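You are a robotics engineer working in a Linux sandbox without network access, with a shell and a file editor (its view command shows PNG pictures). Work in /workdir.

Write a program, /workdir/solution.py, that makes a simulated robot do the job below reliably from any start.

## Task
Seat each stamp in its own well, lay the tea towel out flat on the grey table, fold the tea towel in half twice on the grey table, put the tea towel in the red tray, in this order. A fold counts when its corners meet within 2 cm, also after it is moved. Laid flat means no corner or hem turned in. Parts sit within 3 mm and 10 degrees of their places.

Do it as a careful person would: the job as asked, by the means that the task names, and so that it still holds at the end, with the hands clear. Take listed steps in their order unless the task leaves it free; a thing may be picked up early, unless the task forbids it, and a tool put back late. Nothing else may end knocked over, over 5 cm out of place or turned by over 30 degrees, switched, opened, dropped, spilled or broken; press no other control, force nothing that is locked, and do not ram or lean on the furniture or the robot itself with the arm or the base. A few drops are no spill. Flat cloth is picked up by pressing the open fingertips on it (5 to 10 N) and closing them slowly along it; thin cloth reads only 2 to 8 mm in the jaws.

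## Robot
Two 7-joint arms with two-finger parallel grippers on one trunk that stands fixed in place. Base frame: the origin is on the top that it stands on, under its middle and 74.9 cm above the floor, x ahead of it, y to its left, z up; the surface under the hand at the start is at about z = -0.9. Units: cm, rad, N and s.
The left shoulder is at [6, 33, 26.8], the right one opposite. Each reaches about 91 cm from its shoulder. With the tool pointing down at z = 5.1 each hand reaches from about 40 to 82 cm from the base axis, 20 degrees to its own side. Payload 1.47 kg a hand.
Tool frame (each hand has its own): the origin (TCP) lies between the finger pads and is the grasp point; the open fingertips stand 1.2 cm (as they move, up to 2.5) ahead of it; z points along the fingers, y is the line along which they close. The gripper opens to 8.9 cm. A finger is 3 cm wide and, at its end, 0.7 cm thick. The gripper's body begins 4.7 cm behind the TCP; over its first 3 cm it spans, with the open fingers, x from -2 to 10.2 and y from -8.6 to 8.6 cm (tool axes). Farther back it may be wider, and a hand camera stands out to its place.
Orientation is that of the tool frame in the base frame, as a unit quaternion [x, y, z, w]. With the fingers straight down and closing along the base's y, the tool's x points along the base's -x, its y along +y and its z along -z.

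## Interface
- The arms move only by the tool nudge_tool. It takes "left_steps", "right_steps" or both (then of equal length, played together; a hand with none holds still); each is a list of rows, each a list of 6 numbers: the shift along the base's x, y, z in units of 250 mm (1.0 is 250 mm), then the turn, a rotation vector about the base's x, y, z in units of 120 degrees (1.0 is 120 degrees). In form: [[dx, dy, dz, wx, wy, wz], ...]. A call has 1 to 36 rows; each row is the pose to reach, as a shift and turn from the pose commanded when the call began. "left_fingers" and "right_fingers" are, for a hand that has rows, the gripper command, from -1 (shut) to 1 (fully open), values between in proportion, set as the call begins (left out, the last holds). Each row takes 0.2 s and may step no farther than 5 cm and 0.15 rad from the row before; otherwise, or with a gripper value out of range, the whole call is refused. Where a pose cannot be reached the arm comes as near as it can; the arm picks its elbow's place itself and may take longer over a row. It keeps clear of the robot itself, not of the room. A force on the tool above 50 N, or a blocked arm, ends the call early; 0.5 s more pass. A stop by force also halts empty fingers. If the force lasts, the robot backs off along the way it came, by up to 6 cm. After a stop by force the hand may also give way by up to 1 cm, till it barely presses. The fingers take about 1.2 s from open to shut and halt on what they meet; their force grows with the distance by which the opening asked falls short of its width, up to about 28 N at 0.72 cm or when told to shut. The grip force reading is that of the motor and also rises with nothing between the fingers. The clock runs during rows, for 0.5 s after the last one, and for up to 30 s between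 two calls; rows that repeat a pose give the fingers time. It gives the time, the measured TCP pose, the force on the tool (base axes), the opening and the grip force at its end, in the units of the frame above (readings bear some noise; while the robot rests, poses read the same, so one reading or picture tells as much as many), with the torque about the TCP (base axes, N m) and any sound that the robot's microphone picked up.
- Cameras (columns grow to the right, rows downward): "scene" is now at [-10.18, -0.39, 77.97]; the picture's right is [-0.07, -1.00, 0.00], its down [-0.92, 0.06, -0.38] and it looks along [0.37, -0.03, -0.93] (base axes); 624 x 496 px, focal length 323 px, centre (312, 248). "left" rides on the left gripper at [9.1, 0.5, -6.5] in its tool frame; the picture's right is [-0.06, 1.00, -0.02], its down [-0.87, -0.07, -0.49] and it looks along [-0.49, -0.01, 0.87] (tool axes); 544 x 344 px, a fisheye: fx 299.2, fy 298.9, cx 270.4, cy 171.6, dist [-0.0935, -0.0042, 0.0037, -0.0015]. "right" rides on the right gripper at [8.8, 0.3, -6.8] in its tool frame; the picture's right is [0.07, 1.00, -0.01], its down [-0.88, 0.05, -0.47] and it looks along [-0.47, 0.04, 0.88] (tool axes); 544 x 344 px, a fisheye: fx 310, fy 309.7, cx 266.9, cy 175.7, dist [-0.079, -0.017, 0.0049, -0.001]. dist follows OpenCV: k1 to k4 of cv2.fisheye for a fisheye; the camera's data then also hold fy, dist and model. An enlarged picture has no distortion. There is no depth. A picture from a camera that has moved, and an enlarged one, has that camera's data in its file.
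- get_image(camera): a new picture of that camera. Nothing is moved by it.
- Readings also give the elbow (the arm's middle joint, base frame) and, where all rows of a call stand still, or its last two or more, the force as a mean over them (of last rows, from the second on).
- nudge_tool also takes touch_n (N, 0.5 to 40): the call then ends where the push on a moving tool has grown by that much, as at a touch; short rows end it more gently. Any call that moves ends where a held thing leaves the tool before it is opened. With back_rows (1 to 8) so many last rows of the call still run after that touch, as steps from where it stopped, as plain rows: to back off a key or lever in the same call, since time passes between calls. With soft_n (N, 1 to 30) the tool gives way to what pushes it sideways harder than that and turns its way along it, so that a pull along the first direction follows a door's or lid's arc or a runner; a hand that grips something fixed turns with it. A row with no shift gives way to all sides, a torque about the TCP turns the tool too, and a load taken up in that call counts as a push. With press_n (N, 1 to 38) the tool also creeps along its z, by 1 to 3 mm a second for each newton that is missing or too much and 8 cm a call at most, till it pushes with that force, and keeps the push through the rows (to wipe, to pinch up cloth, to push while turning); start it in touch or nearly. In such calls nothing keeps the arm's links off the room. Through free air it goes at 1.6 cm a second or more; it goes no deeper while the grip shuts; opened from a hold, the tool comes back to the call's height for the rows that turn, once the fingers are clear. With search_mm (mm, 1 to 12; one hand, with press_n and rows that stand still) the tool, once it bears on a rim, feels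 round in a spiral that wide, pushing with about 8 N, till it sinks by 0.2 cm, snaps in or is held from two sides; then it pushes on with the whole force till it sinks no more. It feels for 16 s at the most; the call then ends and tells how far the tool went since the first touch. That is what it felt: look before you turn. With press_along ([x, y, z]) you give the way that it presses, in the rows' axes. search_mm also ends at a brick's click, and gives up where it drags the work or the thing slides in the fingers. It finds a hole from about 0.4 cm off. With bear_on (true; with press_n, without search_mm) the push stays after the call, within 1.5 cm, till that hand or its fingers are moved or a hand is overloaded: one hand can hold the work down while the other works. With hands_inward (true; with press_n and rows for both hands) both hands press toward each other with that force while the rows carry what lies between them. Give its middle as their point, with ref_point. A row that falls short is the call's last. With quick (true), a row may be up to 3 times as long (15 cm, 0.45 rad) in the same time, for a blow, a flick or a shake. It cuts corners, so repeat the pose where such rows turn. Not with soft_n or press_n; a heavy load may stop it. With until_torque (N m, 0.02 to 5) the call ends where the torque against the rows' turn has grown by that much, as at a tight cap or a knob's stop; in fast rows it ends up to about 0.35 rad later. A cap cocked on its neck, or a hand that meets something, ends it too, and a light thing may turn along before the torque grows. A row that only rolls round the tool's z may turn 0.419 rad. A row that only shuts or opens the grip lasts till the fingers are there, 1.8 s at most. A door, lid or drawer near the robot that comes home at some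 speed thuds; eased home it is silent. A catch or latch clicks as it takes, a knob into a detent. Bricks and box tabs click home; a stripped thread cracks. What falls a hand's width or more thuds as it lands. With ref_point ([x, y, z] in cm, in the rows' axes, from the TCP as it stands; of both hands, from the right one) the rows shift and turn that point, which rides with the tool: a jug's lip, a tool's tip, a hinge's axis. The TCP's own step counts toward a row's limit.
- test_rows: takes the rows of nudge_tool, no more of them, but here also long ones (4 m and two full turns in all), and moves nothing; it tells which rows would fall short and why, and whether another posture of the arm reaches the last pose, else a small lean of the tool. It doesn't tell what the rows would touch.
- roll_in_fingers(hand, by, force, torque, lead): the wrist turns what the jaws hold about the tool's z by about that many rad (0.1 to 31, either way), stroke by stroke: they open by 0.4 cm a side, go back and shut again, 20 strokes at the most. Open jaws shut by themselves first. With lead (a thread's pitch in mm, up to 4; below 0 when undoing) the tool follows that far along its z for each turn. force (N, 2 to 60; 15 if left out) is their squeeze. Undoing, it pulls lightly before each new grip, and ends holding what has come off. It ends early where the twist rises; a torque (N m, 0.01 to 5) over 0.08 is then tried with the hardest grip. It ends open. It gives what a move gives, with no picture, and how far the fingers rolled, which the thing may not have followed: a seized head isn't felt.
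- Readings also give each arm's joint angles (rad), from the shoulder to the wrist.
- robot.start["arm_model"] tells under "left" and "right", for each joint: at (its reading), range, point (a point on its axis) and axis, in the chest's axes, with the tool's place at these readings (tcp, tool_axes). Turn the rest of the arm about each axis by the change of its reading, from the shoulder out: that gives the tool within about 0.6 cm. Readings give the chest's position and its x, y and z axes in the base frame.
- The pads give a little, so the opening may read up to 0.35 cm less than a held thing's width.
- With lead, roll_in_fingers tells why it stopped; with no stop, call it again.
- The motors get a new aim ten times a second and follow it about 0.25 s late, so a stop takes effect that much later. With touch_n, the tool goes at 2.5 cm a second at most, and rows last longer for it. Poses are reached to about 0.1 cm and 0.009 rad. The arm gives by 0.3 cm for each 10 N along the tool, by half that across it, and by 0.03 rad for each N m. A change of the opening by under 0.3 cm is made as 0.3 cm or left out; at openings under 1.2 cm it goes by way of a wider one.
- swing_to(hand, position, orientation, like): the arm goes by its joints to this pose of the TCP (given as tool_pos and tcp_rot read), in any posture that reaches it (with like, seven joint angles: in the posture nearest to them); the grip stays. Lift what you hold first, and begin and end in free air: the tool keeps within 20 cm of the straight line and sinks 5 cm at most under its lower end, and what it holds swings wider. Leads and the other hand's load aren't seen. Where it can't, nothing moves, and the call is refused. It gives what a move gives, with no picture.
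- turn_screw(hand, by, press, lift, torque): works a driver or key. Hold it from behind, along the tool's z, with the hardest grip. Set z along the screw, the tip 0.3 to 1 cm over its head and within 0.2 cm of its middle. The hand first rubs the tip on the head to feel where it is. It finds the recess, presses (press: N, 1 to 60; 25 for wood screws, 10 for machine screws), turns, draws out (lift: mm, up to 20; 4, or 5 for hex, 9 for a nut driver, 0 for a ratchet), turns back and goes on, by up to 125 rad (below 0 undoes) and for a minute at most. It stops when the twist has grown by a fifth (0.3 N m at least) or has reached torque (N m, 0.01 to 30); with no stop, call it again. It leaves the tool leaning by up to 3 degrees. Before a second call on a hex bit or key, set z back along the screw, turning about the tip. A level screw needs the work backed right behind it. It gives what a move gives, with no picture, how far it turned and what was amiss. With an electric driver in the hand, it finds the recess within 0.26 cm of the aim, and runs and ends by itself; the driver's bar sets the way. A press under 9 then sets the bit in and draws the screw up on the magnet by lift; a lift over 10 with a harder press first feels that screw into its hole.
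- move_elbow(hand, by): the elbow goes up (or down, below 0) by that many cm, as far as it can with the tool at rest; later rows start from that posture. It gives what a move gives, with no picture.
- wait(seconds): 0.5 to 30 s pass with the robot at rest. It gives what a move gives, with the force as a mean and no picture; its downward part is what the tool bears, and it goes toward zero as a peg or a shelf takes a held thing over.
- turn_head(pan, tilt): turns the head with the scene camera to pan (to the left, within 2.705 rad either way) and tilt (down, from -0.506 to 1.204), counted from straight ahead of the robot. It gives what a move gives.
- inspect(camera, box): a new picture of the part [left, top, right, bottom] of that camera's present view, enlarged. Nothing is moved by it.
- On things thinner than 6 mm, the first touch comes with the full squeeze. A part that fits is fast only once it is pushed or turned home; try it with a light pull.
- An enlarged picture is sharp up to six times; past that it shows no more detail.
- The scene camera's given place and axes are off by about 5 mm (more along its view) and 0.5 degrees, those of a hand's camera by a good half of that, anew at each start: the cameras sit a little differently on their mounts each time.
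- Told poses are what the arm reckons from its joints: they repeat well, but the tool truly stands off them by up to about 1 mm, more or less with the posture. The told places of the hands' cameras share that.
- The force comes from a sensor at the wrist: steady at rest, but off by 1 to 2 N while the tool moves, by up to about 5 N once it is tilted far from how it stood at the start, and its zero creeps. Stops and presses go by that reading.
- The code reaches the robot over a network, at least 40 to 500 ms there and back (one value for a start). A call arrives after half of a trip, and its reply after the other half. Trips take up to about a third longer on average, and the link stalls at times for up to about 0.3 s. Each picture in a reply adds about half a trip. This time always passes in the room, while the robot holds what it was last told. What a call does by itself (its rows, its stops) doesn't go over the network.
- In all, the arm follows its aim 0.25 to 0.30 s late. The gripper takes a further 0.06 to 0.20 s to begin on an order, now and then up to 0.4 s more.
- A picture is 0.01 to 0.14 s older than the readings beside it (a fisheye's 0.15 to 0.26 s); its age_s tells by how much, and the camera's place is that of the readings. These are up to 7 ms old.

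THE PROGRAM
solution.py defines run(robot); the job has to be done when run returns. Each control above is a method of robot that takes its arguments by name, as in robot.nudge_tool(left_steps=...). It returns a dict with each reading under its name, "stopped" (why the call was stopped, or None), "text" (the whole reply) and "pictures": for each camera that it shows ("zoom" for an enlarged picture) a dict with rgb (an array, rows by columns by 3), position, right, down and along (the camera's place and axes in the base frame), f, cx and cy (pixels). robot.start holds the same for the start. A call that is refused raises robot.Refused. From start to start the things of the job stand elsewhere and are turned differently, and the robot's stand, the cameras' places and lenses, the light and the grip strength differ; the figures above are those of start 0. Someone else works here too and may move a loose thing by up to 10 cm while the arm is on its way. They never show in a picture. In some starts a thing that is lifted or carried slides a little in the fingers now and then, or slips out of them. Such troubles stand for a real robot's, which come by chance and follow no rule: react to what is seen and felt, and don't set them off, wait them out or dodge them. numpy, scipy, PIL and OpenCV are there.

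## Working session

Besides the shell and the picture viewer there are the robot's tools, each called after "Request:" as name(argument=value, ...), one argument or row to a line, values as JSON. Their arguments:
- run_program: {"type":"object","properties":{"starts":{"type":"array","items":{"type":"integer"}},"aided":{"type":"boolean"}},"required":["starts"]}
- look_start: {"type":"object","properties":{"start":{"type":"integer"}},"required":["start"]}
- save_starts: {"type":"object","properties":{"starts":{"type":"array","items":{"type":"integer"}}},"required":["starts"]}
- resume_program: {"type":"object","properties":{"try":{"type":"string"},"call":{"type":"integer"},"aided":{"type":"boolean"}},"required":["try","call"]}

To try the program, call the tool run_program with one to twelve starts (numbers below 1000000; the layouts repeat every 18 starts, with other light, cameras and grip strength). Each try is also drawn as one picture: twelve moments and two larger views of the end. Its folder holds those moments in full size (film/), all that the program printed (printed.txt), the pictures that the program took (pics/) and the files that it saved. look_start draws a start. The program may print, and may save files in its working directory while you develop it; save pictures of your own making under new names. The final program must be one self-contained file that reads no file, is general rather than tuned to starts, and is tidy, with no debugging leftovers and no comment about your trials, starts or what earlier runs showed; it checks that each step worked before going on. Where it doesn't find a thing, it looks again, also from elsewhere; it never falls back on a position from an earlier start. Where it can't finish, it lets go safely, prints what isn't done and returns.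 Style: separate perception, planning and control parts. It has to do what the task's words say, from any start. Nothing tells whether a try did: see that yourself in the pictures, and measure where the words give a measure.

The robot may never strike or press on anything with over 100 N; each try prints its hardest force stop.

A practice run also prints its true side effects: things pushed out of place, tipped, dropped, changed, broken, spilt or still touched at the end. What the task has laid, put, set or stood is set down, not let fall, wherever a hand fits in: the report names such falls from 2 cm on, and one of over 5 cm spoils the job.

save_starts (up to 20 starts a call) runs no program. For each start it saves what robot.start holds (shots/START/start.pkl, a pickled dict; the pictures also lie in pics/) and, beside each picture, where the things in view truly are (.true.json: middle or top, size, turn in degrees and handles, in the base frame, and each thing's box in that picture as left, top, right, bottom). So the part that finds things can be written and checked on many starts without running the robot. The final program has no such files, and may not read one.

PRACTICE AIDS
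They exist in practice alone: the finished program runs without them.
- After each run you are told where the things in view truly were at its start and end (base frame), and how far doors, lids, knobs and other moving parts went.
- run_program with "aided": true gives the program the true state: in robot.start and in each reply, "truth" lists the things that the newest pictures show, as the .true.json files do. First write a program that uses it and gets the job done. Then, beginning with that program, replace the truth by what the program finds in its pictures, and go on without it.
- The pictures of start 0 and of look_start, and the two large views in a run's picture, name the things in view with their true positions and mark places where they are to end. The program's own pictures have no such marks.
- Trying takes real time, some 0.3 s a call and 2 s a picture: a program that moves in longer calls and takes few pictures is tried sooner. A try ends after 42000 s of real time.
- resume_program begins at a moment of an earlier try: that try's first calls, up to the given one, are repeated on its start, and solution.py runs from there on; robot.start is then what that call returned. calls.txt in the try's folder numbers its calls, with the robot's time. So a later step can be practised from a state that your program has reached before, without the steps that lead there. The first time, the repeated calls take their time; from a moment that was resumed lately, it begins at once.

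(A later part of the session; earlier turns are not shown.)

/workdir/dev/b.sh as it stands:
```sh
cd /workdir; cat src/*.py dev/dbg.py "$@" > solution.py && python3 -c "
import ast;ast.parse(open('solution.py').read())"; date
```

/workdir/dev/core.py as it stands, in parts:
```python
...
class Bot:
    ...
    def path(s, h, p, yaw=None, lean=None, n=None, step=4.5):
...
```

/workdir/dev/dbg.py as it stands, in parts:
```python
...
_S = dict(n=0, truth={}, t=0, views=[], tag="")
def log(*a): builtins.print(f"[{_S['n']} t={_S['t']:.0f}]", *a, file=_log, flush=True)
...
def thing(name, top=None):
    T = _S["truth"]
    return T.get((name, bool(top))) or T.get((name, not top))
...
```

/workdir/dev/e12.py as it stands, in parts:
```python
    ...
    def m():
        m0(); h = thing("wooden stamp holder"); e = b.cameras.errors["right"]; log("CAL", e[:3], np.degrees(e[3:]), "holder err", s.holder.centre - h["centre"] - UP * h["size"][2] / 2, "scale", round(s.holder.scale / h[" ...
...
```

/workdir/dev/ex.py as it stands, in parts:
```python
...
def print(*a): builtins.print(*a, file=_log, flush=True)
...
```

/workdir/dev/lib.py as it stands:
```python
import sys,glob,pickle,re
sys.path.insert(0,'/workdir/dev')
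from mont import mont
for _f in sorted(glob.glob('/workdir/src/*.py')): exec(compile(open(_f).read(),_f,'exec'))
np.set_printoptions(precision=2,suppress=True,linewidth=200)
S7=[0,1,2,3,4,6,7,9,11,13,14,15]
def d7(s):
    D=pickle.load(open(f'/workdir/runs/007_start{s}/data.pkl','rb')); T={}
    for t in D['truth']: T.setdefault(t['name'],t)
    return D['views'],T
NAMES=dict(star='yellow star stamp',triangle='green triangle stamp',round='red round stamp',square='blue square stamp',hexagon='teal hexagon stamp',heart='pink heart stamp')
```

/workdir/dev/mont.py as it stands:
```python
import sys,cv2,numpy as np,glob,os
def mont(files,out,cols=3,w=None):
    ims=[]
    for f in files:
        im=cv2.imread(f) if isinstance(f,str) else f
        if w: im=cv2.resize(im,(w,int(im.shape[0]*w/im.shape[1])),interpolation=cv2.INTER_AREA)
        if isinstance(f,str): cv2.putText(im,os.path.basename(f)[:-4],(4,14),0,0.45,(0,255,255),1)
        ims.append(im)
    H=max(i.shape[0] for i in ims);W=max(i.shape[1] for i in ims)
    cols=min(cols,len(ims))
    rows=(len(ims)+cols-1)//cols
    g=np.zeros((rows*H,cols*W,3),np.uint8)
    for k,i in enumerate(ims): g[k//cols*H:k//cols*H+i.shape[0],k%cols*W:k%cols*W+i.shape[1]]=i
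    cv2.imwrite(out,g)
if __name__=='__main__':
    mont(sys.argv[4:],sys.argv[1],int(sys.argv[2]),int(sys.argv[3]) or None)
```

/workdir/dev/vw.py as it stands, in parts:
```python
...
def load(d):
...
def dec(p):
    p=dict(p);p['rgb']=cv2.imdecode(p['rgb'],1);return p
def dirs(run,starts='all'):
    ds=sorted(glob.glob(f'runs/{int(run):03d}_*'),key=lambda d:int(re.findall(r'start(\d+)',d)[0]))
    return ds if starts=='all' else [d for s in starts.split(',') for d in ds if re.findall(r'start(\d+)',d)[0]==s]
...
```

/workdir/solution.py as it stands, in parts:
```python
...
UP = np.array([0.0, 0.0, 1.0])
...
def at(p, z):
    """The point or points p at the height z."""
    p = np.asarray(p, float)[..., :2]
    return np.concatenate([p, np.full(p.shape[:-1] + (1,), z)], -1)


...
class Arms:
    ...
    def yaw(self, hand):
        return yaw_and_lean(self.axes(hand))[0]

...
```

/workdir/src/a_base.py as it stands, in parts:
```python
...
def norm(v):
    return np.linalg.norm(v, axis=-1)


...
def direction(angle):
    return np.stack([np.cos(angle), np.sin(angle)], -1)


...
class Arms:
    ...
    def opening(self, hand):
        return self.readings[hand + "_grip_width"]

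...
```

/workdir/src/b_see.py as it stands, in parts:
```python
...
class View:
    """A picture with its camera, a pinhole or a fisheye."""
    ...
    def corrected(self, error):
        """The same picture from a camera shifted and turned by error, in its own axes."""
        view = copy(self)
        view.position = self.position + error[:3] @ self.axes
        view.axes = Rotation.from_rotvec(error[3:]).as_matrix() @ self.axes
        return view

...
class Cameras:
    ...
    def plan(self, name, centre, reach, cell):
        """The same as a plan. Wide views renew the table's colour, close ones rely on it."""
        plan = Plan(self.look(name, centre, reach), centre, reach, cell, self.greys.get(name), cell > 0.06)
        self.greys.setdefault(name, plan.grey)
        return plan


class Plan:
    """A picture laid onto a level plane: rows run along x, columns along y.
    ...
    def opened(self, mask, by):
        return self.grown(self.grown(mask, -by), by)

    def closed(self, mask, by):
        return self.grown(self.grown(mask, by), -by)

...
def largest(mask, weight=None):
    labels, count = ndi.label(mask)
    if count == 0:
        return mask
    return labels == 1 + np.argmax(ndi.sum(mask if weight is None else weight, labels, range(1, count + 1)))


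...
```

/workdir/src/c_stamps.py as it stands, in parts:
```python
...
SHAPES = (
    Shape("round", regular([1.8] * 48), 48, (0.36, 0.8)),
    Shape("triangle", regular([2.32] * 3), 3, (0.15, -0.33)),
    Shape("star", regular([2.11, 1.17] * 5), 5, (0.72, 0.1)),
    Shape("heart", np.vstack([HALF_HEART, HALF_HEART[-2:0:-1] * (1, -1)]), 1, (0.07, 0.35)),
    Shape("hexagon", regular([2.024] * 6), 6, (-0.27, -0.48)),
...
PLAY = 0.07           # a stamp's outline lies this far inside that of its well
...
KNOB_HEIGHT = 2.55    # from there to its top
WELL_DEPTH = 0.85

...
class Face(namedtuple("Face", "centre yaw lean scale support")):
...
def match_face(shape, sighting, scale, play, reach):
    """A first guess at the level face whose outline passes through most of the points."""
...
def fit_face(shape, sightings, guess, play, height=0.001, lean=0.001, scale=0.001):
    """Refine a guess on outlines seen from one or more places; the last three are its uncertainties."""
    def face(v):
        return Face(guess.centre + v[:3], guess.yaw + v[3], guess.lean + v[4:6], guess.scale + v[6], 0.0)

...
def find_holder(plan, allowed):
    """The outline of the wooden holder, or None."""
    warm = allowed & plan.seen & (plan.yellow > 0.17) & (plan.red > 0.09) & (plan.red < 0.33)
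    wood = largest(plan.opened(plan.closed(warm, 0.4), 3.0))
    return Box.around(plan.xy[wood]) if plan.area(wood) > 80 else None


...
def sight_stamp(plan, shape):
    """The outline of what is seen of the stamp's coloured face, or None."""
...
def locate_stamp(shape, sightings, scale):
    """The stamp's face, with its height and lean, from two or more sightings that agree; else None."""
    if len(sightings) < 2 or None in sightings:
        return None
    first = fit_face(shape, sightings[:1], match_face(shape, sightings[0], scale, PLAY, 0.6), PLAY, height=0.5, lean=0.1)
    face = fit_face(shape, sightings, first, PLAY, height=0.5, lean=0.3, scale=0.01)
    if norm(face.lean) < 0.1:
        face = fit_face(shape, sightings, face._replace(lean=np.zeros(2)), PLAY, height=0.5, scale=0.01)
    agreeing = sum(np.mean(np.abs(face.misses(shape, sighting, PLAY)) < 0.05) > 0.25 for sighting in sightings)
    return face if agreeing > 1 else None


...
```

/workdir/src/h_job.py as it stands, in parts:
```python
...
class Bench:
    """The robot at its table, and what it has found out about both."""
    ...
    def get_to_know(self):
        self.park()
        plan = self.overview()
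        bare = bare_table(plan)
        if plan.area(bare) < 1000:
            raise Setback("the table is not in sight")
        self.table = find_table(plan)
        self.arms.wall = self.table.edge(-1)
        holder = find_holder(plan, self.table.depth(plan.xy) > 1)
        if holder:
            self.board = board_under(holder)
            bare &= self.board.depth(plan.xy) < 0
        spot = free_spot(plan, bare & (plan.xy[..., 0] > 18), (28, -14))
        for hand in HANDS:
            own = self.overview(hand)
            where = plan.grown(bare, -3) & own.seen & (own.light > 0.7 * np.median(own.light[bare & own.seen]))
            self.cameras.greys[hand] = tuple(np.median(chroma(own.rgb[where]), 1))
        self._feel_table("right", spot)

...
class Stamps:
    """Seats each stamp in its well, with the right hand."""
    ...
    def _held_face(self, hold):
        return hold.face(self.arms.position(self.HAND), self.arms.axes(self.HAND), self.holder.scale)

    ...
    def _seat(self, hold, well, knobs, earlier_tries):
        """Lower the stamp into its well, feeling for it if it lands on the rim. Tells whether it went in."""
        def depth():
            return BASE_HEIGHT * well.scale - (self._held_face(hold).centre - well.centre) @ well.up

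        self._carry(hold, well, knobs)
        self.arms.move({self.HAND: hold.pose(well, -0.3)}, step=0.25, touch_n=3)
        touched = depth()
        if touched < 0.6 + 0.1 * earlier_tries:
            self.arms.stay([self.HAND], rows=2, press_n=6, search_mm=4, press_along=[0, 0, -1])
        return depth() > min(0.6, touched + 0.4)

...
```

```bash
cd /workdir && cat > dev/t6.py <<'E'
import sys; sys.path.insert(0,'dev')
from lib import *
ims=[]
for s in (14,13,4):
    V,T=d7(s); h=T['wooden stamp holder']; b=T['grey project board']
    z=h['centre'][2]+h['size'][2]/2
    for k in ('survey_f','scene'):
        v=View(V[k]); c=at(np.array(b['centre'][:2])+(3,0),z if k!='scene' else z-2); pl=Plan(v,c,np.array([19,23]),0.1)
        warm = pl.seen & (pl.yellow > 0.17) & (pl.red > 0.09) & (pl.red < 0.33)
        ins=norm(pl.xy-h['centre'][:2])<5
        print(s,k,pl.grey,np.percentile(pl.yellow[ins],[5,25,50,75]),np.percentile(pl.red[ins],[5,25,50,75,95]),np.percentile(pl.light[ins],[5,25,50]))
        ims+=[pl.rgb[::-1,::-1,::-1].astype(np.uint8),np.dstack([warm*255,pl.seen*255,warm*255])[::-1,::-1].astype(np.uint8)]
mont([cv2.resize(i,(345,285)) for i in ims],'out/m.png',4)
E
python3 dev/t6.py
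```

```text
14 survey_f (np.float32(0.082321405), np.float32(0.008203745)) [0.16 0.28 0.31 0.32] [0.19 0.2  0.21 0.22 0.26] [ 78.58 119.52 200.98]
14 scene (np.float32(0.09204483), np.float32(0.009979725)) [-0.09  0.18  0.29  0.31] [-0.01  0.19  0.2   0.21  0.26] [  0.    75.57 147.37]
13 survey_f (np.float32(-0.015120983), np.float32(-0.038907528)) [0.29 0.51 0.57 0.6 ] [0.17 0.25 0.26 0.28 0.33] [ 64.37  89.65 189.78]
13 scene (np.float32(-0.0217247), np.float32(0.048901558)) [0.02 0.02 0.31 0.46] [-0.05 -0.05  0.19  0.2   0.24] [ 0.    0.   80.87]
4 survey_f (np.float32(0.00030994415), np.float32(0.039360046)) [0.22 0.35 0.38 0.4 ] [0.21 0.22 0.23 0.25 0.29] [ 81.88 129.32 208.9 ]
4 scene (np.float32(0.046734333), np.float32(0.046473026)) [-0.05  0.17  0.3   0.34] [-0.05  0.17  0.2   0.21  0.27] [  0.    63.87 101.01]
```

View /workdir/out/m.png

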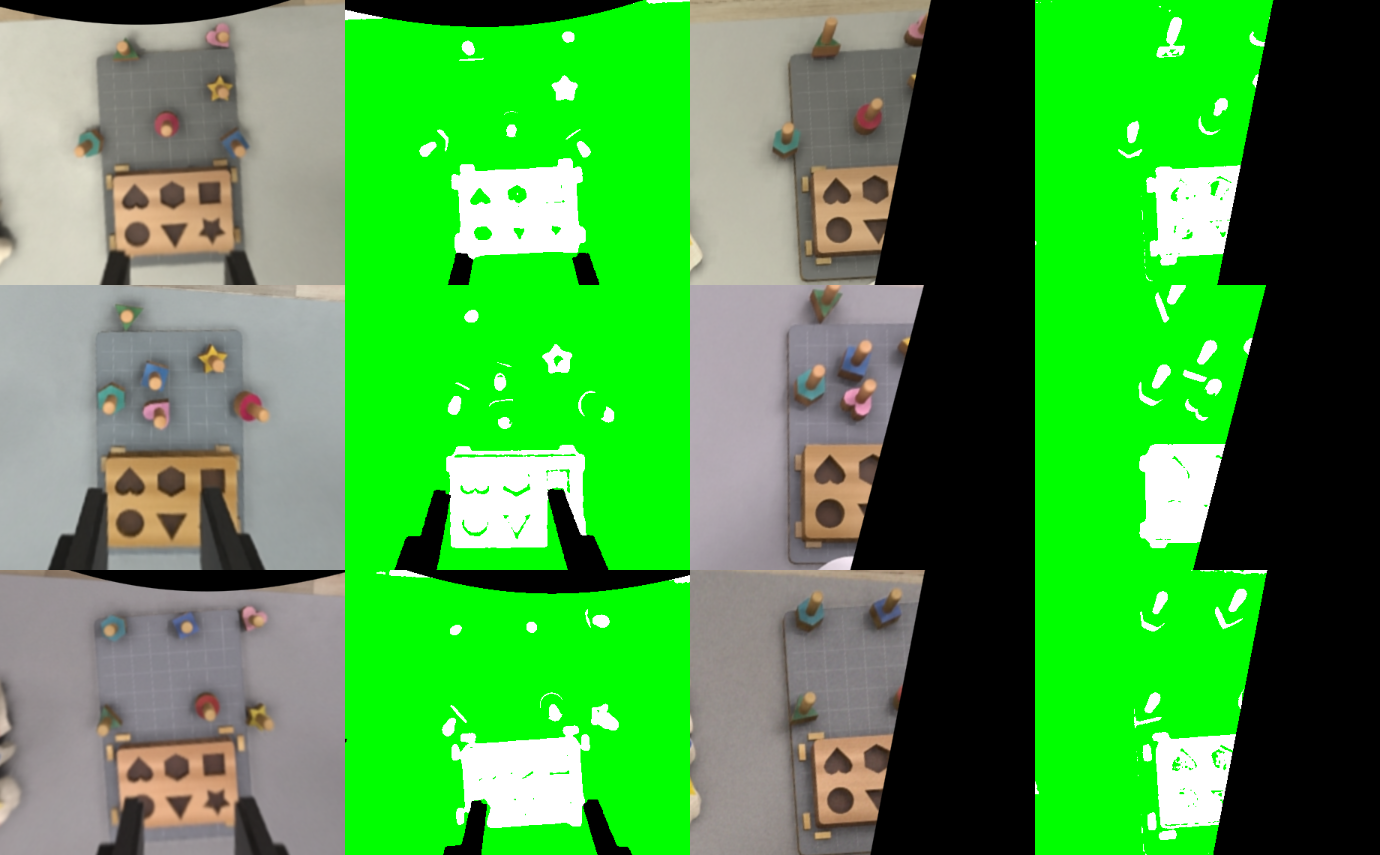

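```bash
cd /workdir && python3 - <<'E'
p='/workdir/src/c_stamps.py'; s=open(p).read()
s=s.replace('''    warm = allowed & plan.seen & (plan.yellow > 0.17) & (plan.red > 0.09) & (plan.red < 0.33)
    wood = largest(plan.opened(plan.closed(warm, 0.4), 3.0))
''','''    warm = allowed & plan.seen & (plan.yellow > 0.15) & (plan.red > 0.09) & (plan.red < 0.37)
    wood = largest(plan.opened(plan.closed(warm, 0.3), 0.3))
    wood = largest(plan.opened(ndi.binary_fill_holes(plan.closed(wood, 1.6)), 3.5))
''')
open(p,'w').write(s)
E
cat > dev/e12.py <<'E'
def stamps_logged(b):
    s = Stamps(b)
    m0 = s._measure_holder
    def m():
        m0(); h = thing("wooden stamp holder"); e = b.cameras.errors["right"]; log("CAL", e[:3], np.degrees(e[3:]), s.holder)
        if h: log("holder err", s.holder.centre - h["centre"] - UP * h["size"][2] / 2, "scale", round(s.holder.scale / h["size"][0] * 17, 3), "tilt", np.degrees(s.holder.lean), h["tilt"])
    s._measure_holder = m
    p0 = s._pick
    def p(shape, stamp, goal):
        _S["tag"] = shape.name; h = p0(shape, stamp, goal); f = s._held_face(h)
        log("PICK", shape.name, f.centre, "tilt", round(np.degrees(norm(f.lean))), b.arms.opening("right"), "yaw", round(b.arms.yaw("right"), 2), "holder", s.holder.centre, round(s.holder.yaw, 2)); return h
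    s._pick = p
    s0 = s._seat
    def se(hold, well, *a):
        n = _S["n"]; r = s0(hold, well, *a); log("SEAT", r, s._held_face(hold).centre - well.centre, _S["n"] - n); return r
    s._seat = se
    global sits_in_well
    w0 = sits_in_well
    def sits_in_well(face, holder):
        r = w0(face, holder)
        if norm(face.centre - holder.centre) < 9: log("  SITS", r, (face.centre - holder.centre) @ holder.axes / holder.scale, face.lean, round(face.support, 2))
        return r
    s.run(); log("STAMPS DONE"); return s
def run(robot):
    b = Bench(robot); b.get_to_know(); t = thing("grey table", 1); log("table z", b.z, t and t["top"][2]); stamps_logged(b)
E
sh dev/b.sh dev/e12.py
```

```text
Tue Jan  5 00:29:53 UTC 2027
```

Request:
run_program(
  starts=[0,4,5,7,9,14],
  aided=true,
)

```text
start 0: the program ran to its end; ended at 271 s after 146 calls; force stops 0; side effects: none; picture: runs/020_start0/film.png
truly, at the start (base frame, cm): yellow star stamp middle [43.3, -37.0, 1.5], turned -107.0 degrees; green triangle stamp middle [55.4, -27.8, 0.9], turned 21.0 degrees; red round stamp middle [46.7, -48.6, 1.5], turned -44.0 degrees; blue square stamp middle [51.2, -38.5, 1.5], turned 173.0 degrees; teal hexagon stamp middle [43.4, -27.2, 1.2], turned -131.0 degrees; pink heart stamp middle [43.1, -43.0, 1.5], turned -142.0 degrees; tea towel middle [33.8, -5.0, 1.4], its own corners [[20.1, -6.8, -0.8], [34.8, -9.8, -0.8], [43.3, 0.2, -0.8], [29.3, -6.7, 5.5]], 21% lying open; grey table top [21.6, -2.6, -0.9], turned -93.0 degrees; red tray top [43.3, 22.5, -0.5], turned -76.0 degrees; grey project board middle [39.6, -37.8, -0.4], turned 75.0 degrees; wooden stamp holder middle [33.4, -36.2, 0.4], turned 75.0 degrees; red tray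 middle [43.3, 22.5, 0.6], turned 104.0 degrees
truly, at the end (base frame, cm): yellow star stamp middle [29.7, -40.8, 2.0], turned -140.0 degrees; green triangle stamp middle [30.3, -35.6, 2.0], turned 76.0 degrees; red round stamp middle [32.1, -30.9, 2.0], turned -42.0 degrees; blue square stamp middle [34.4, -41.8, 2.0], turned 165.0 degrees; teal hexagon stamp middle [35.7, -37.0, 2.0], turned -105.0 degrees; pink heart stamp middle [36.9, -32.2, 2.0], turned 77.0 degrees; tea towel middle [33.8, -5.0, 1.4], its own corners [[20.1, -6.8, -0.8], [34.8, -9.8, -0.8], [43.3, 0.2, -0.8], [29.3, -6.7, 5.5]], 21% lying open; grey table top [21.6, -2.6, -0.9], turned -93.0 degrees; red tray top [43.3, 22.5, -0.5], turned -76.0 degrees; wooden stamp holder middle [33.2, -36.4, 0.4], turned 75.0 degrees; grey project board middle [39.6, -37.6, -0.4], turned 75.0 degrees; red tray middle [43.3, 22.5, 0.6], turned 104.0 degrees

start 4: the program ran to its end; ended at 340 s after 145 calls; force stops 0; side effects: none; picture: runs/020_start4/film.png
truly, at the start (base frame, cm): yellow star stamp middle [41.8, -48.9, 1.9], turned 172.0 degrees; green triangle stamp middle [41.2, -27.4, 2.3], turned 42.0 degrees; red round stamp middle [43.4, -41.4, 2.3], turned -165.0 degrees; blue square stamp middle [54.6, -38.5, 2.3], turned -65.0 degrees; teal hexagon stamp middle [54.2, -28.6, 2.3], turned -143.0 degrees; pink heart stamp middle [55.2, -47.7, 1.7], turned -115.0 degrees; tea towel middle [38.8, -6.3, 1.9], its own corners [[24.3, -9.8, 0.0], [41.5, -11.2, 0.0], [48.3, 0.5, 0.0], [35.0, -0.5, 0.1]], 23% lying open; grey table top [22.4, -1.8, -0.1], turned -94.0 degrees; red tray top [41.0, 23.9, 0.3], turned -87.0 degrees; wooden stamp holder middle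 [32.8, -37.4, 1.2], turned 94.0 degrees; grey project board middle [40.0, -36.9, 0.4], turned 94.0 degrees; red tray middle [41.0, 23.9, 1.4], turned 93.0 degrees
truly, at the end (base frame, cm): yellow star stamp middle [29.3, -42.8, 2.9], turned 166.0 degrees; green triangle stamp middle [28.5, -37.5, 2.9], turned 94.0 degrees; red round stamp middle [28.7, -32.5, 2.9], turned -171.0 degrees; blue square stamp middle [34.4, -42.3, 2.9], turned -85.0 degrees; teal hexagon stamp middle [34.0, -37.3, 2.9], turned -146.0 degrees; pink heart stamp middle [33.7, -32.1, 2.9], turned 96.0 degrees; tea towel middle [38.8, -6.3, 1.9], its own corners [[24.3, -9.8, 0.0], [41.5, -11.2, 0.0], [48.3, 0.5, 0.0], [35.0, -0.5, 0.1]], 23% lying open; grey table top [22.4, -1.8, -0.1], turned -94.0 degrees; red tray top [41.0, 23.9, 0.3], turned -87.0 degrees; wooden stamp holder middle [31.5, -37.4, 1.2], turned 94.0 degrees; grey project board middle [39.0, -36.5, 0.4], turned 95.0 degrees; red tray middle [41.0, 23.9, 1.4], turned 93.0 degrees

start 5: the program ran to its end; ended at 307 s after 200 calls; force stops 0; side effects: none; picture: runs/020_start5/film.png
truly, at the start (base frame, cm): yellow star stamp middle [42.9, -33.9, 1.7], turned 98.0 degrees; green triangle stamp middle [46.4, -44.1, 1.7], turned -27.0 degrees; red round stamp middle [44.5, -38.9, 1.7], turned 155.0 degrees; blue square stamp middle [51.3, -44.1, 1.7], turned 30.0 degrees; teal hexagon stamp middle [52.2, -35.2, 1.7], turned 96.0 degrees; pink heart stamp middle [54.3, -46.7, 1.7], turned -57.0 degrees; tea towel middle [31.9, -6.5, 0.9], its own corners [[17.9, -12.1, -0.9], [33.5, -11.4, -0.8], [42.2, 0.8, -0.9], [24.5, -0.9, -0.7]], 26% lying open; grey table top [18.4, -6.3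, -0.9], turned -90.0 degrees; red tray top [38.6, 23.5, -0.5], turned -103.0 degrees; wooden stamp holder middle [31.3, -43.0, 0.8], turned 105.0 degrees; grey project board middle [38.4, -41.1, -0.4], turned 105.0 degrees; red tray middle [38.6, 23.5, 0.6], turned 77.0 degrees
truly, at the end (base frame, cm): yellow star stamp middle [29.6, -48.7, 2.4], turned 105.0 degrees; green triangle stamp middle [28.2, -42.6, 2.6], turned -15.0 degrees; red round stamp middle [26.6, -37.6, 2.7], turned 157.0 degrees; blue square stamp middle [35.2, -47.2, 2.4], turned 14.0 degrees; teal hexagon stamp middle [33.6, -41.7, 2.5], turned 106.0 degrees; pink heart stamp middle [32.3, -36.2, 2.7], turned 106.0 degrees; tea towel middle [31.9, -6.5, 0.9], its own corners [[17.9, -12.1, -0.9], [33.5, -11.4, -0.8], [42.2, 0.8, -0.9], [24.5, -0.9, -0.7]], 26% lying open; grey table top [18.4, -6.3, -0.9], turned -90.0 degrees; red tray top [38.6, 23.5, -0.5], turned -103.0 degrees; wooden stamp holder middle [30.9, -42.4, 0.6], turned 105.0 degrees; grey project board middle [38.3, -41.3, -0.4], turned 105.0 degrees; red tray middle [38.6, 23.5, 0.6], turned 77.0 degrees; dauber middle [44.9, 66.9, 1.7], turned -90.0 degrees

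start 7: the program ran to its end; ended at 245 s after 141 calls; force stops 0; side effects: none; picture: runs/020_start7/film.png
truly, at the start (base frame, cm): yellow star stamp middle [44.3, -30.9, 1.7], turned -177.0 degrees; green triangle stamp middle [55.9, -26.2, 1.0], turned 146.0 degrees; red round stamp middle [43.6, -37.9, 1.7], turned -130.0 degrees; blue square stamp middle [54.2, -35.8, 1.7], turned 77.0 degrees; teal hexagon stamp middle [44.0, -42.8, 1.7], turned 8.0 degrees; pink heart stamp middle [51.0, -41.9, 1.7], turned 76.0 degrees; tea towel middle [31.4, -1.1, 1.5], its own corners [[18.7, -6.5, -0.7], [34.2, -5.1, -0.7], [39.2, 7.2, -0.7], [26.7, 3.7, -0.7]], 20% lying open; grey table top [20.1, -3.5, -0.8], turned -87.0 degrees; red tray top [39.9, 23.5, -0.4], turned -104.0 degrees; wooden stamp holder middle [33.4, -39.0, 0.5], turned 98.0 degrees; grey project board middle [40.4, -38.0, -0.2], turned 98.0 degrees; red tray middle [39.9, 23.5, 0.6], turned 76.0 degrees
truly, at the end (base frame, cm): yellow star stamp middle [31.4, -44.5, 2.2], turned 170.0 degrees; green triangle stamp middle [30.2, -39.4, 2.2], turned 98.0 degrees; red round stamp middle [30.0, -34.3, 2.2], turned -134.0 degrees; blue square stamp middle [36.4, -43.7, 2.2], turned 97.0 degrees; teal hexagon stamp middle [35.6, -38.7, 2.2], turned 38.0 degrees; pink heart stamp middle [35.1, -33.6, 2.2], turned 97.0 degrees; tea towel middle [31.4, -1.1, 1.5], its own corners [[18.7, -6.5, -0.7], [34.2, -5.1, -0.7], [39.2, 7.2, -0.7], [26.7, 3.7, -0.7]], 20% lying open; grey table top [20.1, -3.5, -0.8], turned -87.0 degrees; red tray top [39.9, 23.5, -0.4], turned -104.0 degrees; wooden stamp holder middle [33.2, -39.0, 0.5], turned 98.0 degrees; grey project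 board middle [40.1, -38.0, -0.2], turned 98.0 degrees; red tray middle [39.9, 23.5, 0.6], turned 76.0 degrees

start 9: the program ran to its end; ended at 254 s after 139 calls; force stops 0; side effects: none; picture: runs/020_start9/film.png
truly, at the start (base frame, cm): yellow star stamp middle [48.2, -24.7, 2.1], turned 135.0 degrees; green triangle stamp middle [41.2, -26.3, 2.1], turned -85.0 degrees; red round stamp middle [41.3, -38.6, 2.1], turned -21.0 degrees; blue square stamp middle [48.0, -33.7, 2.1], turned 98.0 degrees; teal hexagon stamp middle [44.2, -20.2, 1.9], turned 154.0 degrees; pink heart stamp middle [51.8, -38.6, 2.1], turned 177.0 degrees; tea towel middle [40.8, 6.3, 1.6], its own corners [[27.7, 0.5, -0.3], [43.6, 2.3, -0.3], [49.1, 14.1, -0.3], [34.0, 6.7, 1.8]], 21% lying open; grey table top [19.3, 3.1, -0.4], turned -90.0 degrees; red tray top [42.4, 31.9, 0.0], turned -87.0 degrees; grey project board middle [38.2, -31.7, 0.2], turned 92.0 degrees; wooden stamp holder middle [31.3, -31.9, 1.0], turned 92.0 degrees; red tray middle [42.4, 31.9, 1.1], turned 93.0 degrees
truly, at the end (base frame, cm): yellow star stamp middle [28.7, -37.4, 2.7], turned 164.0 degrees; green triangle stamp middle [28.8, -31.5, 2.7], turned -29.0 degrees; red round stamp middle [28.4, -26.6, 2.7], turned -23.0 degrees; blue square stamp middle [33.9, -37.1, 2.7], turned 93.0 degrees; teal hexagon stamp middle [33.8, -31.8, 2.7], turned 151.0 degrees; pink heart stamp middle [33.6, -26.5, 2.7], turned 91.0 degrees; tea towel middle [40.8, 6.3, 1.6], its own corners [[27.7, 0.5, -0.3], [43.6, 2.3, -0.3], [49.1, 14.1, -0.3], [34.0, 6.7, 1.8]], 21% lying open; grey table top [19.3, 3.1, -0.4], turned -90.0 degrees; red tray top [42.4, 31.9, 0.0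], turned -87.0 degrees; wooden stamp holder middle [31.2, -31.9, 1.0], turned 92.0 degrees; grey project board middle [38.1, -31.6, 0.2], turned 92.0 degrees; red tray middle [42.4, 31.9, 1.1], turned 93.0 degrees

start 14: the program ran to its end; ended at 300 s after 155 calls; force stops 0; side effects: none; picture: runs/020_start14/film.png
truly, at the start (base frame, cm): yellow star stamp middle [52.0, -43.4, 1.9], turned 55.0 degrees; green triangle stamp middle [57.9, -30.7, 1.6], turned -86.0 degrees; red round stamp middle [47.4, -36.3, 1.9], turned 131.0 degrees; blue square stamp middle [44.8, -45.6, 1.9], turned 125.0 degrees; teal hexagon stamp middle [44.6, -25.6, 1.6], turned -101.0 degrees; pink heart stamp middle [59.1, -43.7, 1.3], turned -51.0 degrees; tea towel middle [37.9, -5.7, 1.8], its own corners [[24.2, -10.5, -0.4], [37.0, -12.1, -0.4], [45.7, 2.8, -0.4], [30.7, -5.2, 2.7]], 21% lying open; grey table top [20.7, -3.6, -0.5], turned -87.0 degrees; red tray top [42.4, 28.7, -0.1], turned -81.0 degrees; wooden stamp holder middle [35.5, -37.3, 0.8], turned 93.0 degrees; grey project board middle [42.2, -36.9, 0.0], turned 93.0 degrees; red tray middle [42.4, 28.7, 1.0], turned 99.0 degrees
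truly, at the end (base frame, cm): yellow star stamp middle [33.6, -42.5, 2.5], turned 21.0 degrees; green triangle stamp middle [33.7, -38.1, 2.5], turned -146.0 degrees; red round stamp middle [33.1, -32.7, 2.5], turned 128.0 degrees; blue square stamp middle [38.7, -42.4, 2.5], turned 93.0 degrees; teal hexagon stamp middle [38.3, -37.4, 2.5], turned -87.0 degrees; pink heart stamp middle [38.0, -32.3, 2.5], turned 95.0 degrees; tea towel middle [37.9, -5.7, 1.8], its own corners [[24.2, -10.5, -0.4], [37.0, -12.1, -0.4], [45.7, 2.8, -0.4], [30.7, -5.2, 2.7]], 21% lying open; grey table top [20.7, -3.6, -0.5], turned -87.0 degrees; red tray top [42.4, 28.7, -0.1], turned -81.0 degrees; wooden stamp holder middle [35.9, -37.5, 0.8], turned 93.0 degrees; grey project board middle [42.4, -37.5, 0.0], turned 93.0 degrees; red tray middle [42.4, 28.7, 1.0], turned 99.0 degrees
```

```bash
cd /workdir; for s in 4 5 14; do echo == $s; grep -v "sank and bears" runs/020_start$s/log.txt | cut -c1-150 | grep -v CAL; done; for s in 0 7 9; do echo == $s;  grep -E "SEAT|SETB|SITS|DONE|SHORT|table" runs/020_start$s/log.txt | cut -c1-120; done
```

```text
== 4
[11 t=19] table z -0.028397810120388667 -0.1
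[25 t=45] holder err [-0.04 -0.02 -0.06] scale 1.008 tilt [ 0.16 -0.11] 0
[36 t=66] PICK triangle [ 41.51 -27.73   1.68] tilt 0 1.48 yaw -0.9 holder [ 33.3  -37.4    1.79] 0.08
[39 t=90] SEAT True [-0.    0.09  0.23] 3
[47 t=102]   SITS False [-3.31  0.22  0.5 ] [0.17 0.04] 0.49
[49 t=105]   SITS False [-3.12  0.04  0.56] [0.3  0.04] 0.43
[51 t=110]   SITS True [-3.28  0.04  0.55] [ 0. -0.] 0.65
[58 t=122] PICK round [ 43.37 -41.41   1.5 ] tilt 0 1.48 yaw 0.05 holder [ 33.34 -37.22   1.79] 0.1
[61 t=146] SEAT True [ 0.1  -0.05  0.18] 3
[69 t=158]   SITS True [-3.28  5.36  0.48] [ 0. -0.] 0.71
[76 t=168] PICK star [ 41.63 -48.64   1.25] tilt 12 1.48 yaw 0.13 holder [ 33.14 -37.58   1.79] 0.04
[79 t=178] SEAT True [-0.39  0.    0.28] 3
[88 t=190]   SITS False [-3.45 -5.05  0.08] [-0.  0.] 0.44
[90 t=194]   SITS True [-3.23 -5.07  0.5 ] [ 0. -0.] 0.33
[97 t=204] PICK hexagon [ 54.21 -28.68   1.6 ] tilt 0 1.44 yaw 0.09 holder [ 33.08 -37.63   1.79] 0.04
[100 t=229] SEAT True [-0.06  0.06  0.19] 3
[108 t=240]   SITS True [2.   0.04 0.57] [ 0. -0.] 0.73
[115 t=252] PICK square [ 54.4  -38.51   1.68] tilt 0 1.48 yaw 0.38 holder [ 33.03 -37.4    1.79] 0.05
[118 t=276] SEAT True [-0.77 -0.07  0.27] 3
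[120 t=280]   SHORT right [ 34.43 -42.34   9.17] None at [ 33.98 -42.09   8.79] -0.03 shift _let_go
[126 t=288]   SITS True [ 1.98 -5.31  0.55] [0. 0.] 0.6
[133 t=300] PICK heart [ 55.2  -47.82   1.1 ] tilt 0 1.48 yaw 1.9 holder [ 32.37 -37.41   1.79] 0.07
[137 t=328] SEAT True [-0.35  0.17  0.34] 4
[145 t=340]   SITS True [2.05 5.27 0.59] [ 0. -0.] 0.74
[145 t=340] STAMPS DONE
== 5
[11 t=16] table z -0.9299795895702704 -0.9
[12 t=19]   SHORT right [50.52 43.35 19.56] 0.0 at [43.65 21.62 17.11] 0.16 _view _wide_views
[14 t=20]   SHORT right [41.84 49.66 12.06] -1.7 at [43.64 21.63 17.13] 0.16 _view _measure_holder
[16 t=22]   SHORT right [42.07 48.68  5.27] 0 at [43.64 21.72 17.08] 0.16 _view _measure_holder
[18 t=24]   SHORT right [41.15 53.04  6.59] 0 at [43.64 21.72 17.08] 0.16 _view _measure_holder
[20 t=26]   SHORT right [48.59 45.02 17.75] 0 at [43.64 21.72 17.08] 0.16 _view _measure_holder
[22 t=27]   SHORT right [40.63 54.57 11.61] 0 at [43.64 21.72 17.08] 0.16 _view _measure_holder
[24 t=29]   SHORT right [41.98 49.24 11.68] 1.7 at [43.64 21.72 17.08] 0.16 _view _measure_holder
[39 t=52] holder err [-0.14 -0.05  0.09] scale 1.02 tilt [-0.42  0.18] 0
[50 t=66] PICK triangle [ 46.06 -44.58   1.03] tilt 14 1.65 yaw -0.2 holder [ 31.01 -43.21   1.64] 0.27
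[53 t=73] SEAT True [-0.    0.01  0.61] 3
[66 t=88]   SITS False [-2.61  0.06  0.88] [0.14 0.06] 0.3
[68 t=92]   SITS False [-2.71  0.09  0.75] [ 0.13 -0.13] 0.25
[72 t=97] SETBACK the stamp has moved ['run', 'p', '_pick']
[82 t=109]   SITS False [-2.64  0.19  0.38] [ 0.08 -0.15] 0.31
[84 t=112]   SITS False [-2.56  0.33  0.41] [0.18 0.08] 0.34
[86 t=117]   SITS True [-2.5   0.09  0.56] [-0. -0.] 0.57
[93 t=126] PICK star [ 42.92 -33.86   0.78] tilt 0 1.65 yaw -0.11 holder [ 30.81 -43.23   1.64] 0.27
[96 t=136] SEAT True [-0.01  0.05  0.16] 3
[109 t=152]   SITS True [-2.44 -5.11  0.58] [0.06 0.11] 0.28
[116 t=161] PICK hexagon [ 52.01 -35.15   1.16] tilt 0 1.68 yaw -0.16 holder [ 31.12 -43.1    1.64] 0.27
[118 t=167] SEAT True [-0.02 -0.03  0.55] 2
[127 t=178]   SITS True [2.53 0.13 0.2 ] [ 0.12 -0.07] 0.38
[133 t=188] SETBACK the fingers met something ['run', 'p', '_pick']
[146 t=207] PICK square [ 51.29 -44.12   1.08] tilt 0 1.65 yaw 0.29 holder [ 31.07 -43.08   1.64] 0.27
[149 t=217] SEAT True [ 0.02 -0.    0.32] 3
[158 t=226]   SITS False [ 2.53 -5.19  0.23] [ 0.25 -0.09] 0.46
[160 t=229]   SITS False [ 2.59 -5.21  0.73] [-0.  0.] 0.68
[162 t=232]   SITS False [ 2.58 -5.21  0.72] [-0.  0.] 0.53
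[169 t=242] PICK round [ 44.39 -38.87   0.79] tilt 0 1.65 yaw -0.06 holder [ 31.2  -42.99   1.64] 0.27
[172 t=251] SEAT True [-0.15  0.04  0.11] 3
[181 t=260]   SITS True [-2.5   5.36  0.47] [ 0. -0.] 0.71
[181 t=260]   SITS True [ 2.81 -5.18  0.58] [-0. -0.] 0.77
[188 t=270] PICK heart [ 54.42 -46.53   0.93] tilt 0 1.68 yaw -1.89 holder [ 30.97 -43.11   1.64] 0.27
[192 t=298] SEAT True [-0.27  0.49  0.12] 4
[200 t=307]   SITS True [2.61 5.32 0.58] [0. 0.] 0.47
[200 t=307] STAMPS DONE
== 14
[11 t=17] table z -0.43681018738585464 -0.5
[25 t=40] holder err [-0.11 -0.01 -0.08] scale 1.017 tilt [0.01 0.1 ] 0
[36 t=61] PICK triangle [ 57.36 -30.61   1.24] tilt 17 1.48 yaw 1.02 holder [ 36.   -37.32   1.37] 0.06
[39 t=85] SEAT True [ 0.17 -0.37  0.67] 3
[47 t=96]   SITS False [-3.18  0.    0.38] [ 0.11 -0.12] 0.35
[49 t=100]   SITS False [-3.02 -0.14  0.88] [0.21 0.01] 0.37
[51 t=104]   SITS False [-3.12 -0.11  0.7 ] [0.16 0.01] 0.39
[58 t=113] PICK star [ 52.12 -43.56   1.26] tilt 0 1.48 yaw 0.59 holder [ 36.07 -37.59   1.37] 0.07
[60 t=119] SEAT True [-0.04 -0.02  0.46] 2
[69 t=130]   SITS True [-3.29 -5.35  0.54] [ 0. -0.] 0.46
[69 t=130]   SITS False [-3.31  0.02  0.53] [0.17 0.02] 0.49
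[71 t=133]   SITS False [-3.13 -0.13  0.88] [0.18 0.  ] 0.47
[73 t=137]   SITS False [-3.14 -0.13  0.86] [ 0.18 -0.  ] 0.43
[80 t=147] PICK round [ 47.31 -36.5    1.27] tilt 0 1.45 yaw 0.05 holder [ 36.14 -37.58   1.37] 0.07
[82 t=153] SEAT True [-0.02  0.01  0.43] 2
[91 t=163]   SITS False [-3.27  0.03  0.47] [0.17 0.01] 0.49
[91 t=163]   SITS True [-3.17  5.17  0.49] [0. 0.] 0.72
[93 t=166]   SITS False [-3.08 -0.16  0.85] [ 0.17 -0.  ] 0.47
[95 t=170]   SITS False [-3.13 -0.16  0.75] [ 0.13 -0.  ] 0.53
[102 t=181] PICK hexagon [ 44.44 -25.84   0.91] tilt 14 1.45 yaw -0.24 holder [ 36.08 -37.59   1.37] 0.06
[105 t=204] SEAT True [ 0.11 -0.2   0.01] 3
[113 t=214]   SITS False [-3.24 -0.01  0.57] [0.17 0.02] 0.49
[113 t=214]   SITS True [ 1.97 -0.17  0.58] [ 0. -0.] 0.68
[115 t=216]   SITS False [-3.09 -0.15  0.84] [ 0.16 -0.  ] 0.46
[117 t=220]   SITS True [-3.23 -0.15  0.57] [ 0. -0.] 0.68
[125 t=234] PICK heart [ 59.18 -43.5    0.61] tilt 0 1.48 yaw -1.9 holder [ 36.22 -37.77   1.37] 0.06
[129 t=262] SEAT True [0.1  0.46 0.01] 4
[137 t=273]   SITS True [1.98 5.39 0.6 ] [ 0. -0.] 0.81
[144 t=282] PICK square [ 44.88 -46.23   1.27] tilt 0 1.48 yaw 0.56 holder [ 36.31 -37.57   1.37] 0.05
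[146 t=288] SEAT True [ 0.02 -0.02  0.43] 2
[155 t=300]   SITS True [ 2.14 -5.34  0.6 ] [ 0. -0.] 0.7
[155 t=300] STAMPS DONE
== 0
[11 t=18] table z -0.8599796218657384 -0.9
[38 t=63] SEAT True [ 0.06 -0.03  0.51] 2
[47 t=74]   SITS False [-3.1   0.11  0.68] [ 0.32 -0.11] 0.44
[49 t=77]   SITS False [-3.13  0.14  0.85] [ 0.16 -0.07] 0.37
[51 t=81]   SITS True [-3.29  0.15  0.61] [0. 0.] 0.6
[60 t=97] SEAT True [ 0.01 -0.01  0.51] 2
[69 t=108]   SITS True [-3.28 -5.19  0.46] [ 0. -0.] 0.37
[79 t=142] SEAT True [-0.04 -0.26  0.29] 3
[87 t=154]   SITS True [-3.17  5.37  0.52] [ 0. -0.] 0.7
[97 t=173] SEAT True [-0.3  -0.04  0.74] 3
[106 t=184]   SITS True [1.96 0.04 0.36] [ 0. -0.] 0.69
[116 t=209] SEAT True [0.18 0.19 0.71] 3
[125 t=220]   SITS False [ 1.98 -5.06  0.65] [0.25 0.04] 0.41
[127 t=223]   SITS True [ 1.93 -5.18  0.6 ] [-0.  0.] 0.56
[138 t=261] SEAT True [ 0.32 -0.39  0.06] 4
[146 t=271]   SITS True [2.04 5.4  0.53] [ 0. -0.] 0.76
[146 t=271] STAMPS DONE
== 7
[11 t=18] table z -0.7499897995511796 -0.8
[39 t=80] SEAT True [0.   0.1  0.02] 3
[48 t=90]   SITS True [-3.25  0.11  0.18] [ 0.04 -0.14] 0.35
[58 t=112] SEAT True [-0.1  -0.13  0.35] 3
[67 t=123]   SITS True [-3.05 -5.23  0.38] [-0. -0.] 0.51
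[77 t=142] SEAT True [-0.18  0.03  0.25] 3
[86 t=153]   SITS True [-3.04  5.16  0.57] [ 0. -0.] 0.77
[96 t=175] SEAT True [-0.42  0.06  0.51] 3
[105 t=186]   SITS True [ 2.06 -0.17  0.49] [ 0. -0.] 0.8
[114 t=204] SEAT True [-0.02  0.03  0.37] 2
[123 t=215]   SITS True [2.29 5.2  0.49] [ 0. -0.] 0.71
[132 t=232] SEAT True [0.01 0.08 0.32] 2
[141 t=245]   SITS True [ 2.18 -5.31  0.57] [ 0. -0.] 0.64
[141 t=245] STAMPS DONE
== 9
[11 t=20] table z -0.35997961940232914 -0.4
[38 t=73] SEAT True [ 0.   -0.06  0.6 ] 2
[47 t=86]   SITS True [-3.09  0.17  0.4 ] [0.11 0.  ] 0.4
[56 t=104] SEAT True [ 0.03 -0.01  0.61] 2
[65 t=116]   SITS True [-2.9   5.19  0.6 ] [ 0. -0.] 0.69
[75 t=138] SEAT True [-0.03  0.03  0.54] 3
[84 t=150]   SITS True [-2.87 -5.35  0.55] [-0. -0.] 0.43
[93 t=170] SEAT True [0.03 0.02 0.56] 2
[102 t=182]   SITS True [ 2.3  -0.13  0.59] [ 0. -0.] 0.71
[112 t=206] SEAT True [-0.31  0.03  0.54] 3
[121 t=219]   SITS True [ 2.16 -5.35  0.57] [ 0. -0.] 0.67
[130 t=239] SEAT True [-0.05  0.03  0.63] 2
[139 t=253]   SITS True [2.22 5.26 0.53] [ 0. -0.] 0.68
[139 t=253] STAMPS DONE
```

```bash
cd /workdir && python3 - <<'E'
p='/workdir/src/c_stamps.py'; s=open(p).read()
i=s.index('    first = fit_face(shape, sightings[:1]'); j=s.index('    agreeing =')
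s=s[:i]+'''    guesses = [match_face(shape, sighting, scale, PLAY, 0.6) for sighting in sightings]
    levels = [fit_face(shape, sightings, guess, PLAY, height=0.5, scale=0.01) for guess in guesses]
    level = max(levels, key=lambda fit: fit.support)
    starts = [level] + [level._replace(lean=0.2 * direction(way * np.pi / 2)) for way in range(4)]
    leant = [fit_face(shape, sightings, start, PLAY, height=0.5, lean=0.3, scale=0.01) for start in starts]
    face = max(leant, key=lambda fit: fit.support)
    if norm(face.lean) < 0.1 or face.support < 1.12 * level.support:
        face = level
'''+s[j:]
s=s.replace("WELL_DEPTH = 0.85","WELL_DEPTH = 0.72")
open(p,'w').write(s)
p='/workdir/src/h_job.py'; s=open(p).read()
s=s.replace("find_holder(plan, self.table.depth(plan.xy) > 1)","find_holder(plan, (self.table.depth(plan.xy) > 9) & (plan.xy[..., 1] < 10))")
s=s.replace("if touched < 0.6 + 0.1 * earlier_tries","if touched < 0.52 + 0.1 * earlier_tries").replace("return depth() > min(0.6, touched + 0.4)","return depth() > min(0.52, touched + 0.35)")
open(p,'w').write(s)
E
cat > dev/t7.py <<'E'
import sys; sys.path.insert(0,'dev')
from lib import *
import vw,time
from multiprocessing import Pool
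def one(d):
    out=[]
    L=open(d+'/log.txt').read(); m=re.search(r'CAL \[(.*?)\] \[(.*?)\].*scale=np.float64\((.*?)\)',L)
    e=np.r_[np.array(m[1].split(),float),np.radians(np.array(m[2].split(),float))]; scale=float(m[3])
    V=vw.load(d); grey=None
    for i,p in enumerate(V):
        if '_survey' in p['stack'] or '_wide_views' in p['stack']:
            v=View(vw.dec(p)); grey=Plan(v,np.array([42,-37,1.]),20,.1).grey
        if '_pick' in p['stack'] and '_view' not in p['stack']:
            sh=[x for x in SHAPES if x.name==p['tag']][0]; t=p['truth'][NAMES[sh.name]]; c=np.array(t['centre'])-(0,0,.65)
            S=[sight_stamp(Plan(View(vw.dec(q)).corrected(e),c+(0,0,dz),3.4,0.02,grey,False),sh) for q,dz in ((V[i-1],0.3),(p,0))]
            t0=time.time(); f=locate_stamp(sh,S,scale)
            out.append(f"{d[-2:]} {p['n']} {sh.name} true tilt {t['tilt']} "+(f"{np.degrees(norm(f.lean)):.0f} z {f.centre[2]-c[2]:.2f} sup {f.support:.2f} {time.time()-t0:.1f}s" if f else 'None'))
    return out
with Pool(6) as P:
    for o in P.map(one,vw.dirs(20)): print('\n'.join(o))
E
python3 dev/t7.py
```

```text
t0 33 triangle true tilt 0 0 z 0.01 sup 0.52 0.6s
t0 55 star true tilt 0 0 z 0.09 sup 0.65 0.4s
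t0 73 round true tilt 0 0 z 0.13 sup 0.75 0.5s
t0 91 hexagon true tilt 12 13 z 0.15 sup 0.77 1.1s
t0 110 square true tilt 0 0 z 0.27 sup 0.72 0.9s
t0 131 heart true tilt 0 0 z 0.05 sup 0.81 0.5s
t4 33 triangle true tilt 0 0 z -0.04 sup 0.51 0.6s
t4 55 round true tilt 0 0 z -0.09 sup 0.76 1.9s
t4 73 star true tilt 13 12 z 0.05 sup 0.67 1.0s
t4 94 hexagon true tilt 0 0 z -0.07 sup 0.76 0.7s
t4 112 square true tilt 0 0 z 0.02 sup 0.72 0.7s
t4 130 heart true tilt 0 0 z 0.08 sup 0.79 0.2s
t5 47 triangle true tilt 0 0 z 0.31 sup 0.47 1.4s
t5 72 round true tilt 0 None
t5 90 star true tilt 0 0 z -0.25 sup 0.41 0.6s
t5 113 hexagon true tilt 0 0 z 0.03 sup 0.75 0.7s
t5 131 heart true tilt 0 0 z 0.20 sup 0.57 0.9s
t5 143 square true tilt 0 0 z 0.03 sup 0.67 0.2s
t5 166 round true tilt 0 0 z -0.31 sup 0.52 0.2s
t5 185 heart true tilt 0 0 z -0.16 sup 0.78 0.2s
t7 33 triangle true tilt 0 0 z -0.01 sup 0.58 0.7s
t7 52 star true tilt 0 0 z 0.02 sup 0.64 0.5s
t7 71 round true tilt 0 None
t7 90 hexagon true tilt 0 0 z 0.08 sup 0.82 0.9s
t7 109 heart true tilt 0 0 z -0.01 sup 0.82 0.7s
t7 127 square true tilt 0 0 z -0.05 sup 0.82 0.3s
t9 33 triangle true tilt 0 0 z 0.22 sup 0.65 0.5s
t9 51 round true tilt 0 0 z 0.26 sup 0.74 0.6s
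t9 69 star true tilt 0 0 z 0.18 sup 0.66 0.4s
t9 88 hexagon true tilt 16 17 z 0.18 sup 0.74 1.3s
t9 106 square true tilt 0 0 z 0.24 sup 0.82 0.8s
t9 125 heart true tilt 0 0 z 0.36 sup 0.81 0.6s
14 33 triangle true tilt 20 16 z 0.18 sup 0.56 1.3s
14 55 star true tilt 0 0 z 0.03 sup 0.64 0.7s
14 77 round true tilt 0 0 z 0.04 sup 0.62 0.7s
14 99 hexagon true tilt 14 14 z -0.03 sup 0.68 0.5s
14 122 heart true tilt 0 0 z -0.04 sup 0.80 0.2s
14 141 square true tilt 0 0 z 0.05 sup 0.80 0.1s
```

```bash
cd /workdir && cat > dev/t8.py <<'E'
import sys; sys.path.insert(0,'dev')
from lib import *
import vw
ims=[]
for s,n in ((5,72),(7,71),(5,131),(5,90),(5,47),(5,166)):
    d=vw.dirs(20,str(s))[0]
    L=open(d+'/log.txt').read(); m=re.search(r'CAL \[(.*?)\] \[(.*?)\].*scale=np.float64\((.*?)\)',L)
    e=np.r_[np.array(m[1].split(),float),np.radians(np.array(m[2].split(),float))]; scale=float(m[3])
    V=vw.load(d)
    for i,p in enumerate(V):
        if '_survey' in p['stack']: grey=Plan(View(vw.dec(p)),np.array([42,-37,1.]),20,.1).grey
        if p['n']==n:
            sh=[x for x in SHAPES if x.name==p['tag']][0]; t=p['truth'][NAMES[sh.name]]; c=np.array(t['centre'])-(0,0,.65); print(t['centre'],V[i-1]['truth'][NAMES[sh.name]]['centre'],grey)
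            for q in (V[i-1],p):
                pl=Plan(View(vw.dec(q)).corrected(e),c,3.4,0.02,grey,False); S=sight_stamp(pl,sh); im=pl.rgb[...,::-1].astype(np.uint8).copy()
                if S:
                    for x in ((S.points[:,:2]-pl.low)/pl.cell).astype(int): cv2.circle(im,(x[1],x[0]),1,(255,255,255),-1)
                ims.append(cv2.resize(im[::-1,::-1],(250,250)))
mont(ims,'out/m.png',6)
E
python3 dev/t8.py
```

```text
[44.5, -38.9, 1.7] [44.5, -38.9, 1.7] (np.float32(0.024517536), np.float32(-0.02834177))
[43.4, -38.0, 1.7] [43.4, -38.0, 1.7] (np.float32(0.037469387), np.float32(0.0074505806))
[54.4, -46.7, 1.7] [54.4, -46.7, 1.7] (np.float32(0.024869204), np.float32(-0.028549671))
[42.9, -33.9, 1.7] [42.9, -33.9, 1.7] (np.float32(0.0246315), np.float32(-0.0283947))
[46.4, -44.1, 1.7] [46.4, -44.1, 1.7] (np.float32(0.025121212), np.float32(-0.028321266))
[44.5, -38.9, 1.7] [44.5, -38.9, 1.7] (np.float32(0.02478695), np.float32(-0.028625488))
```

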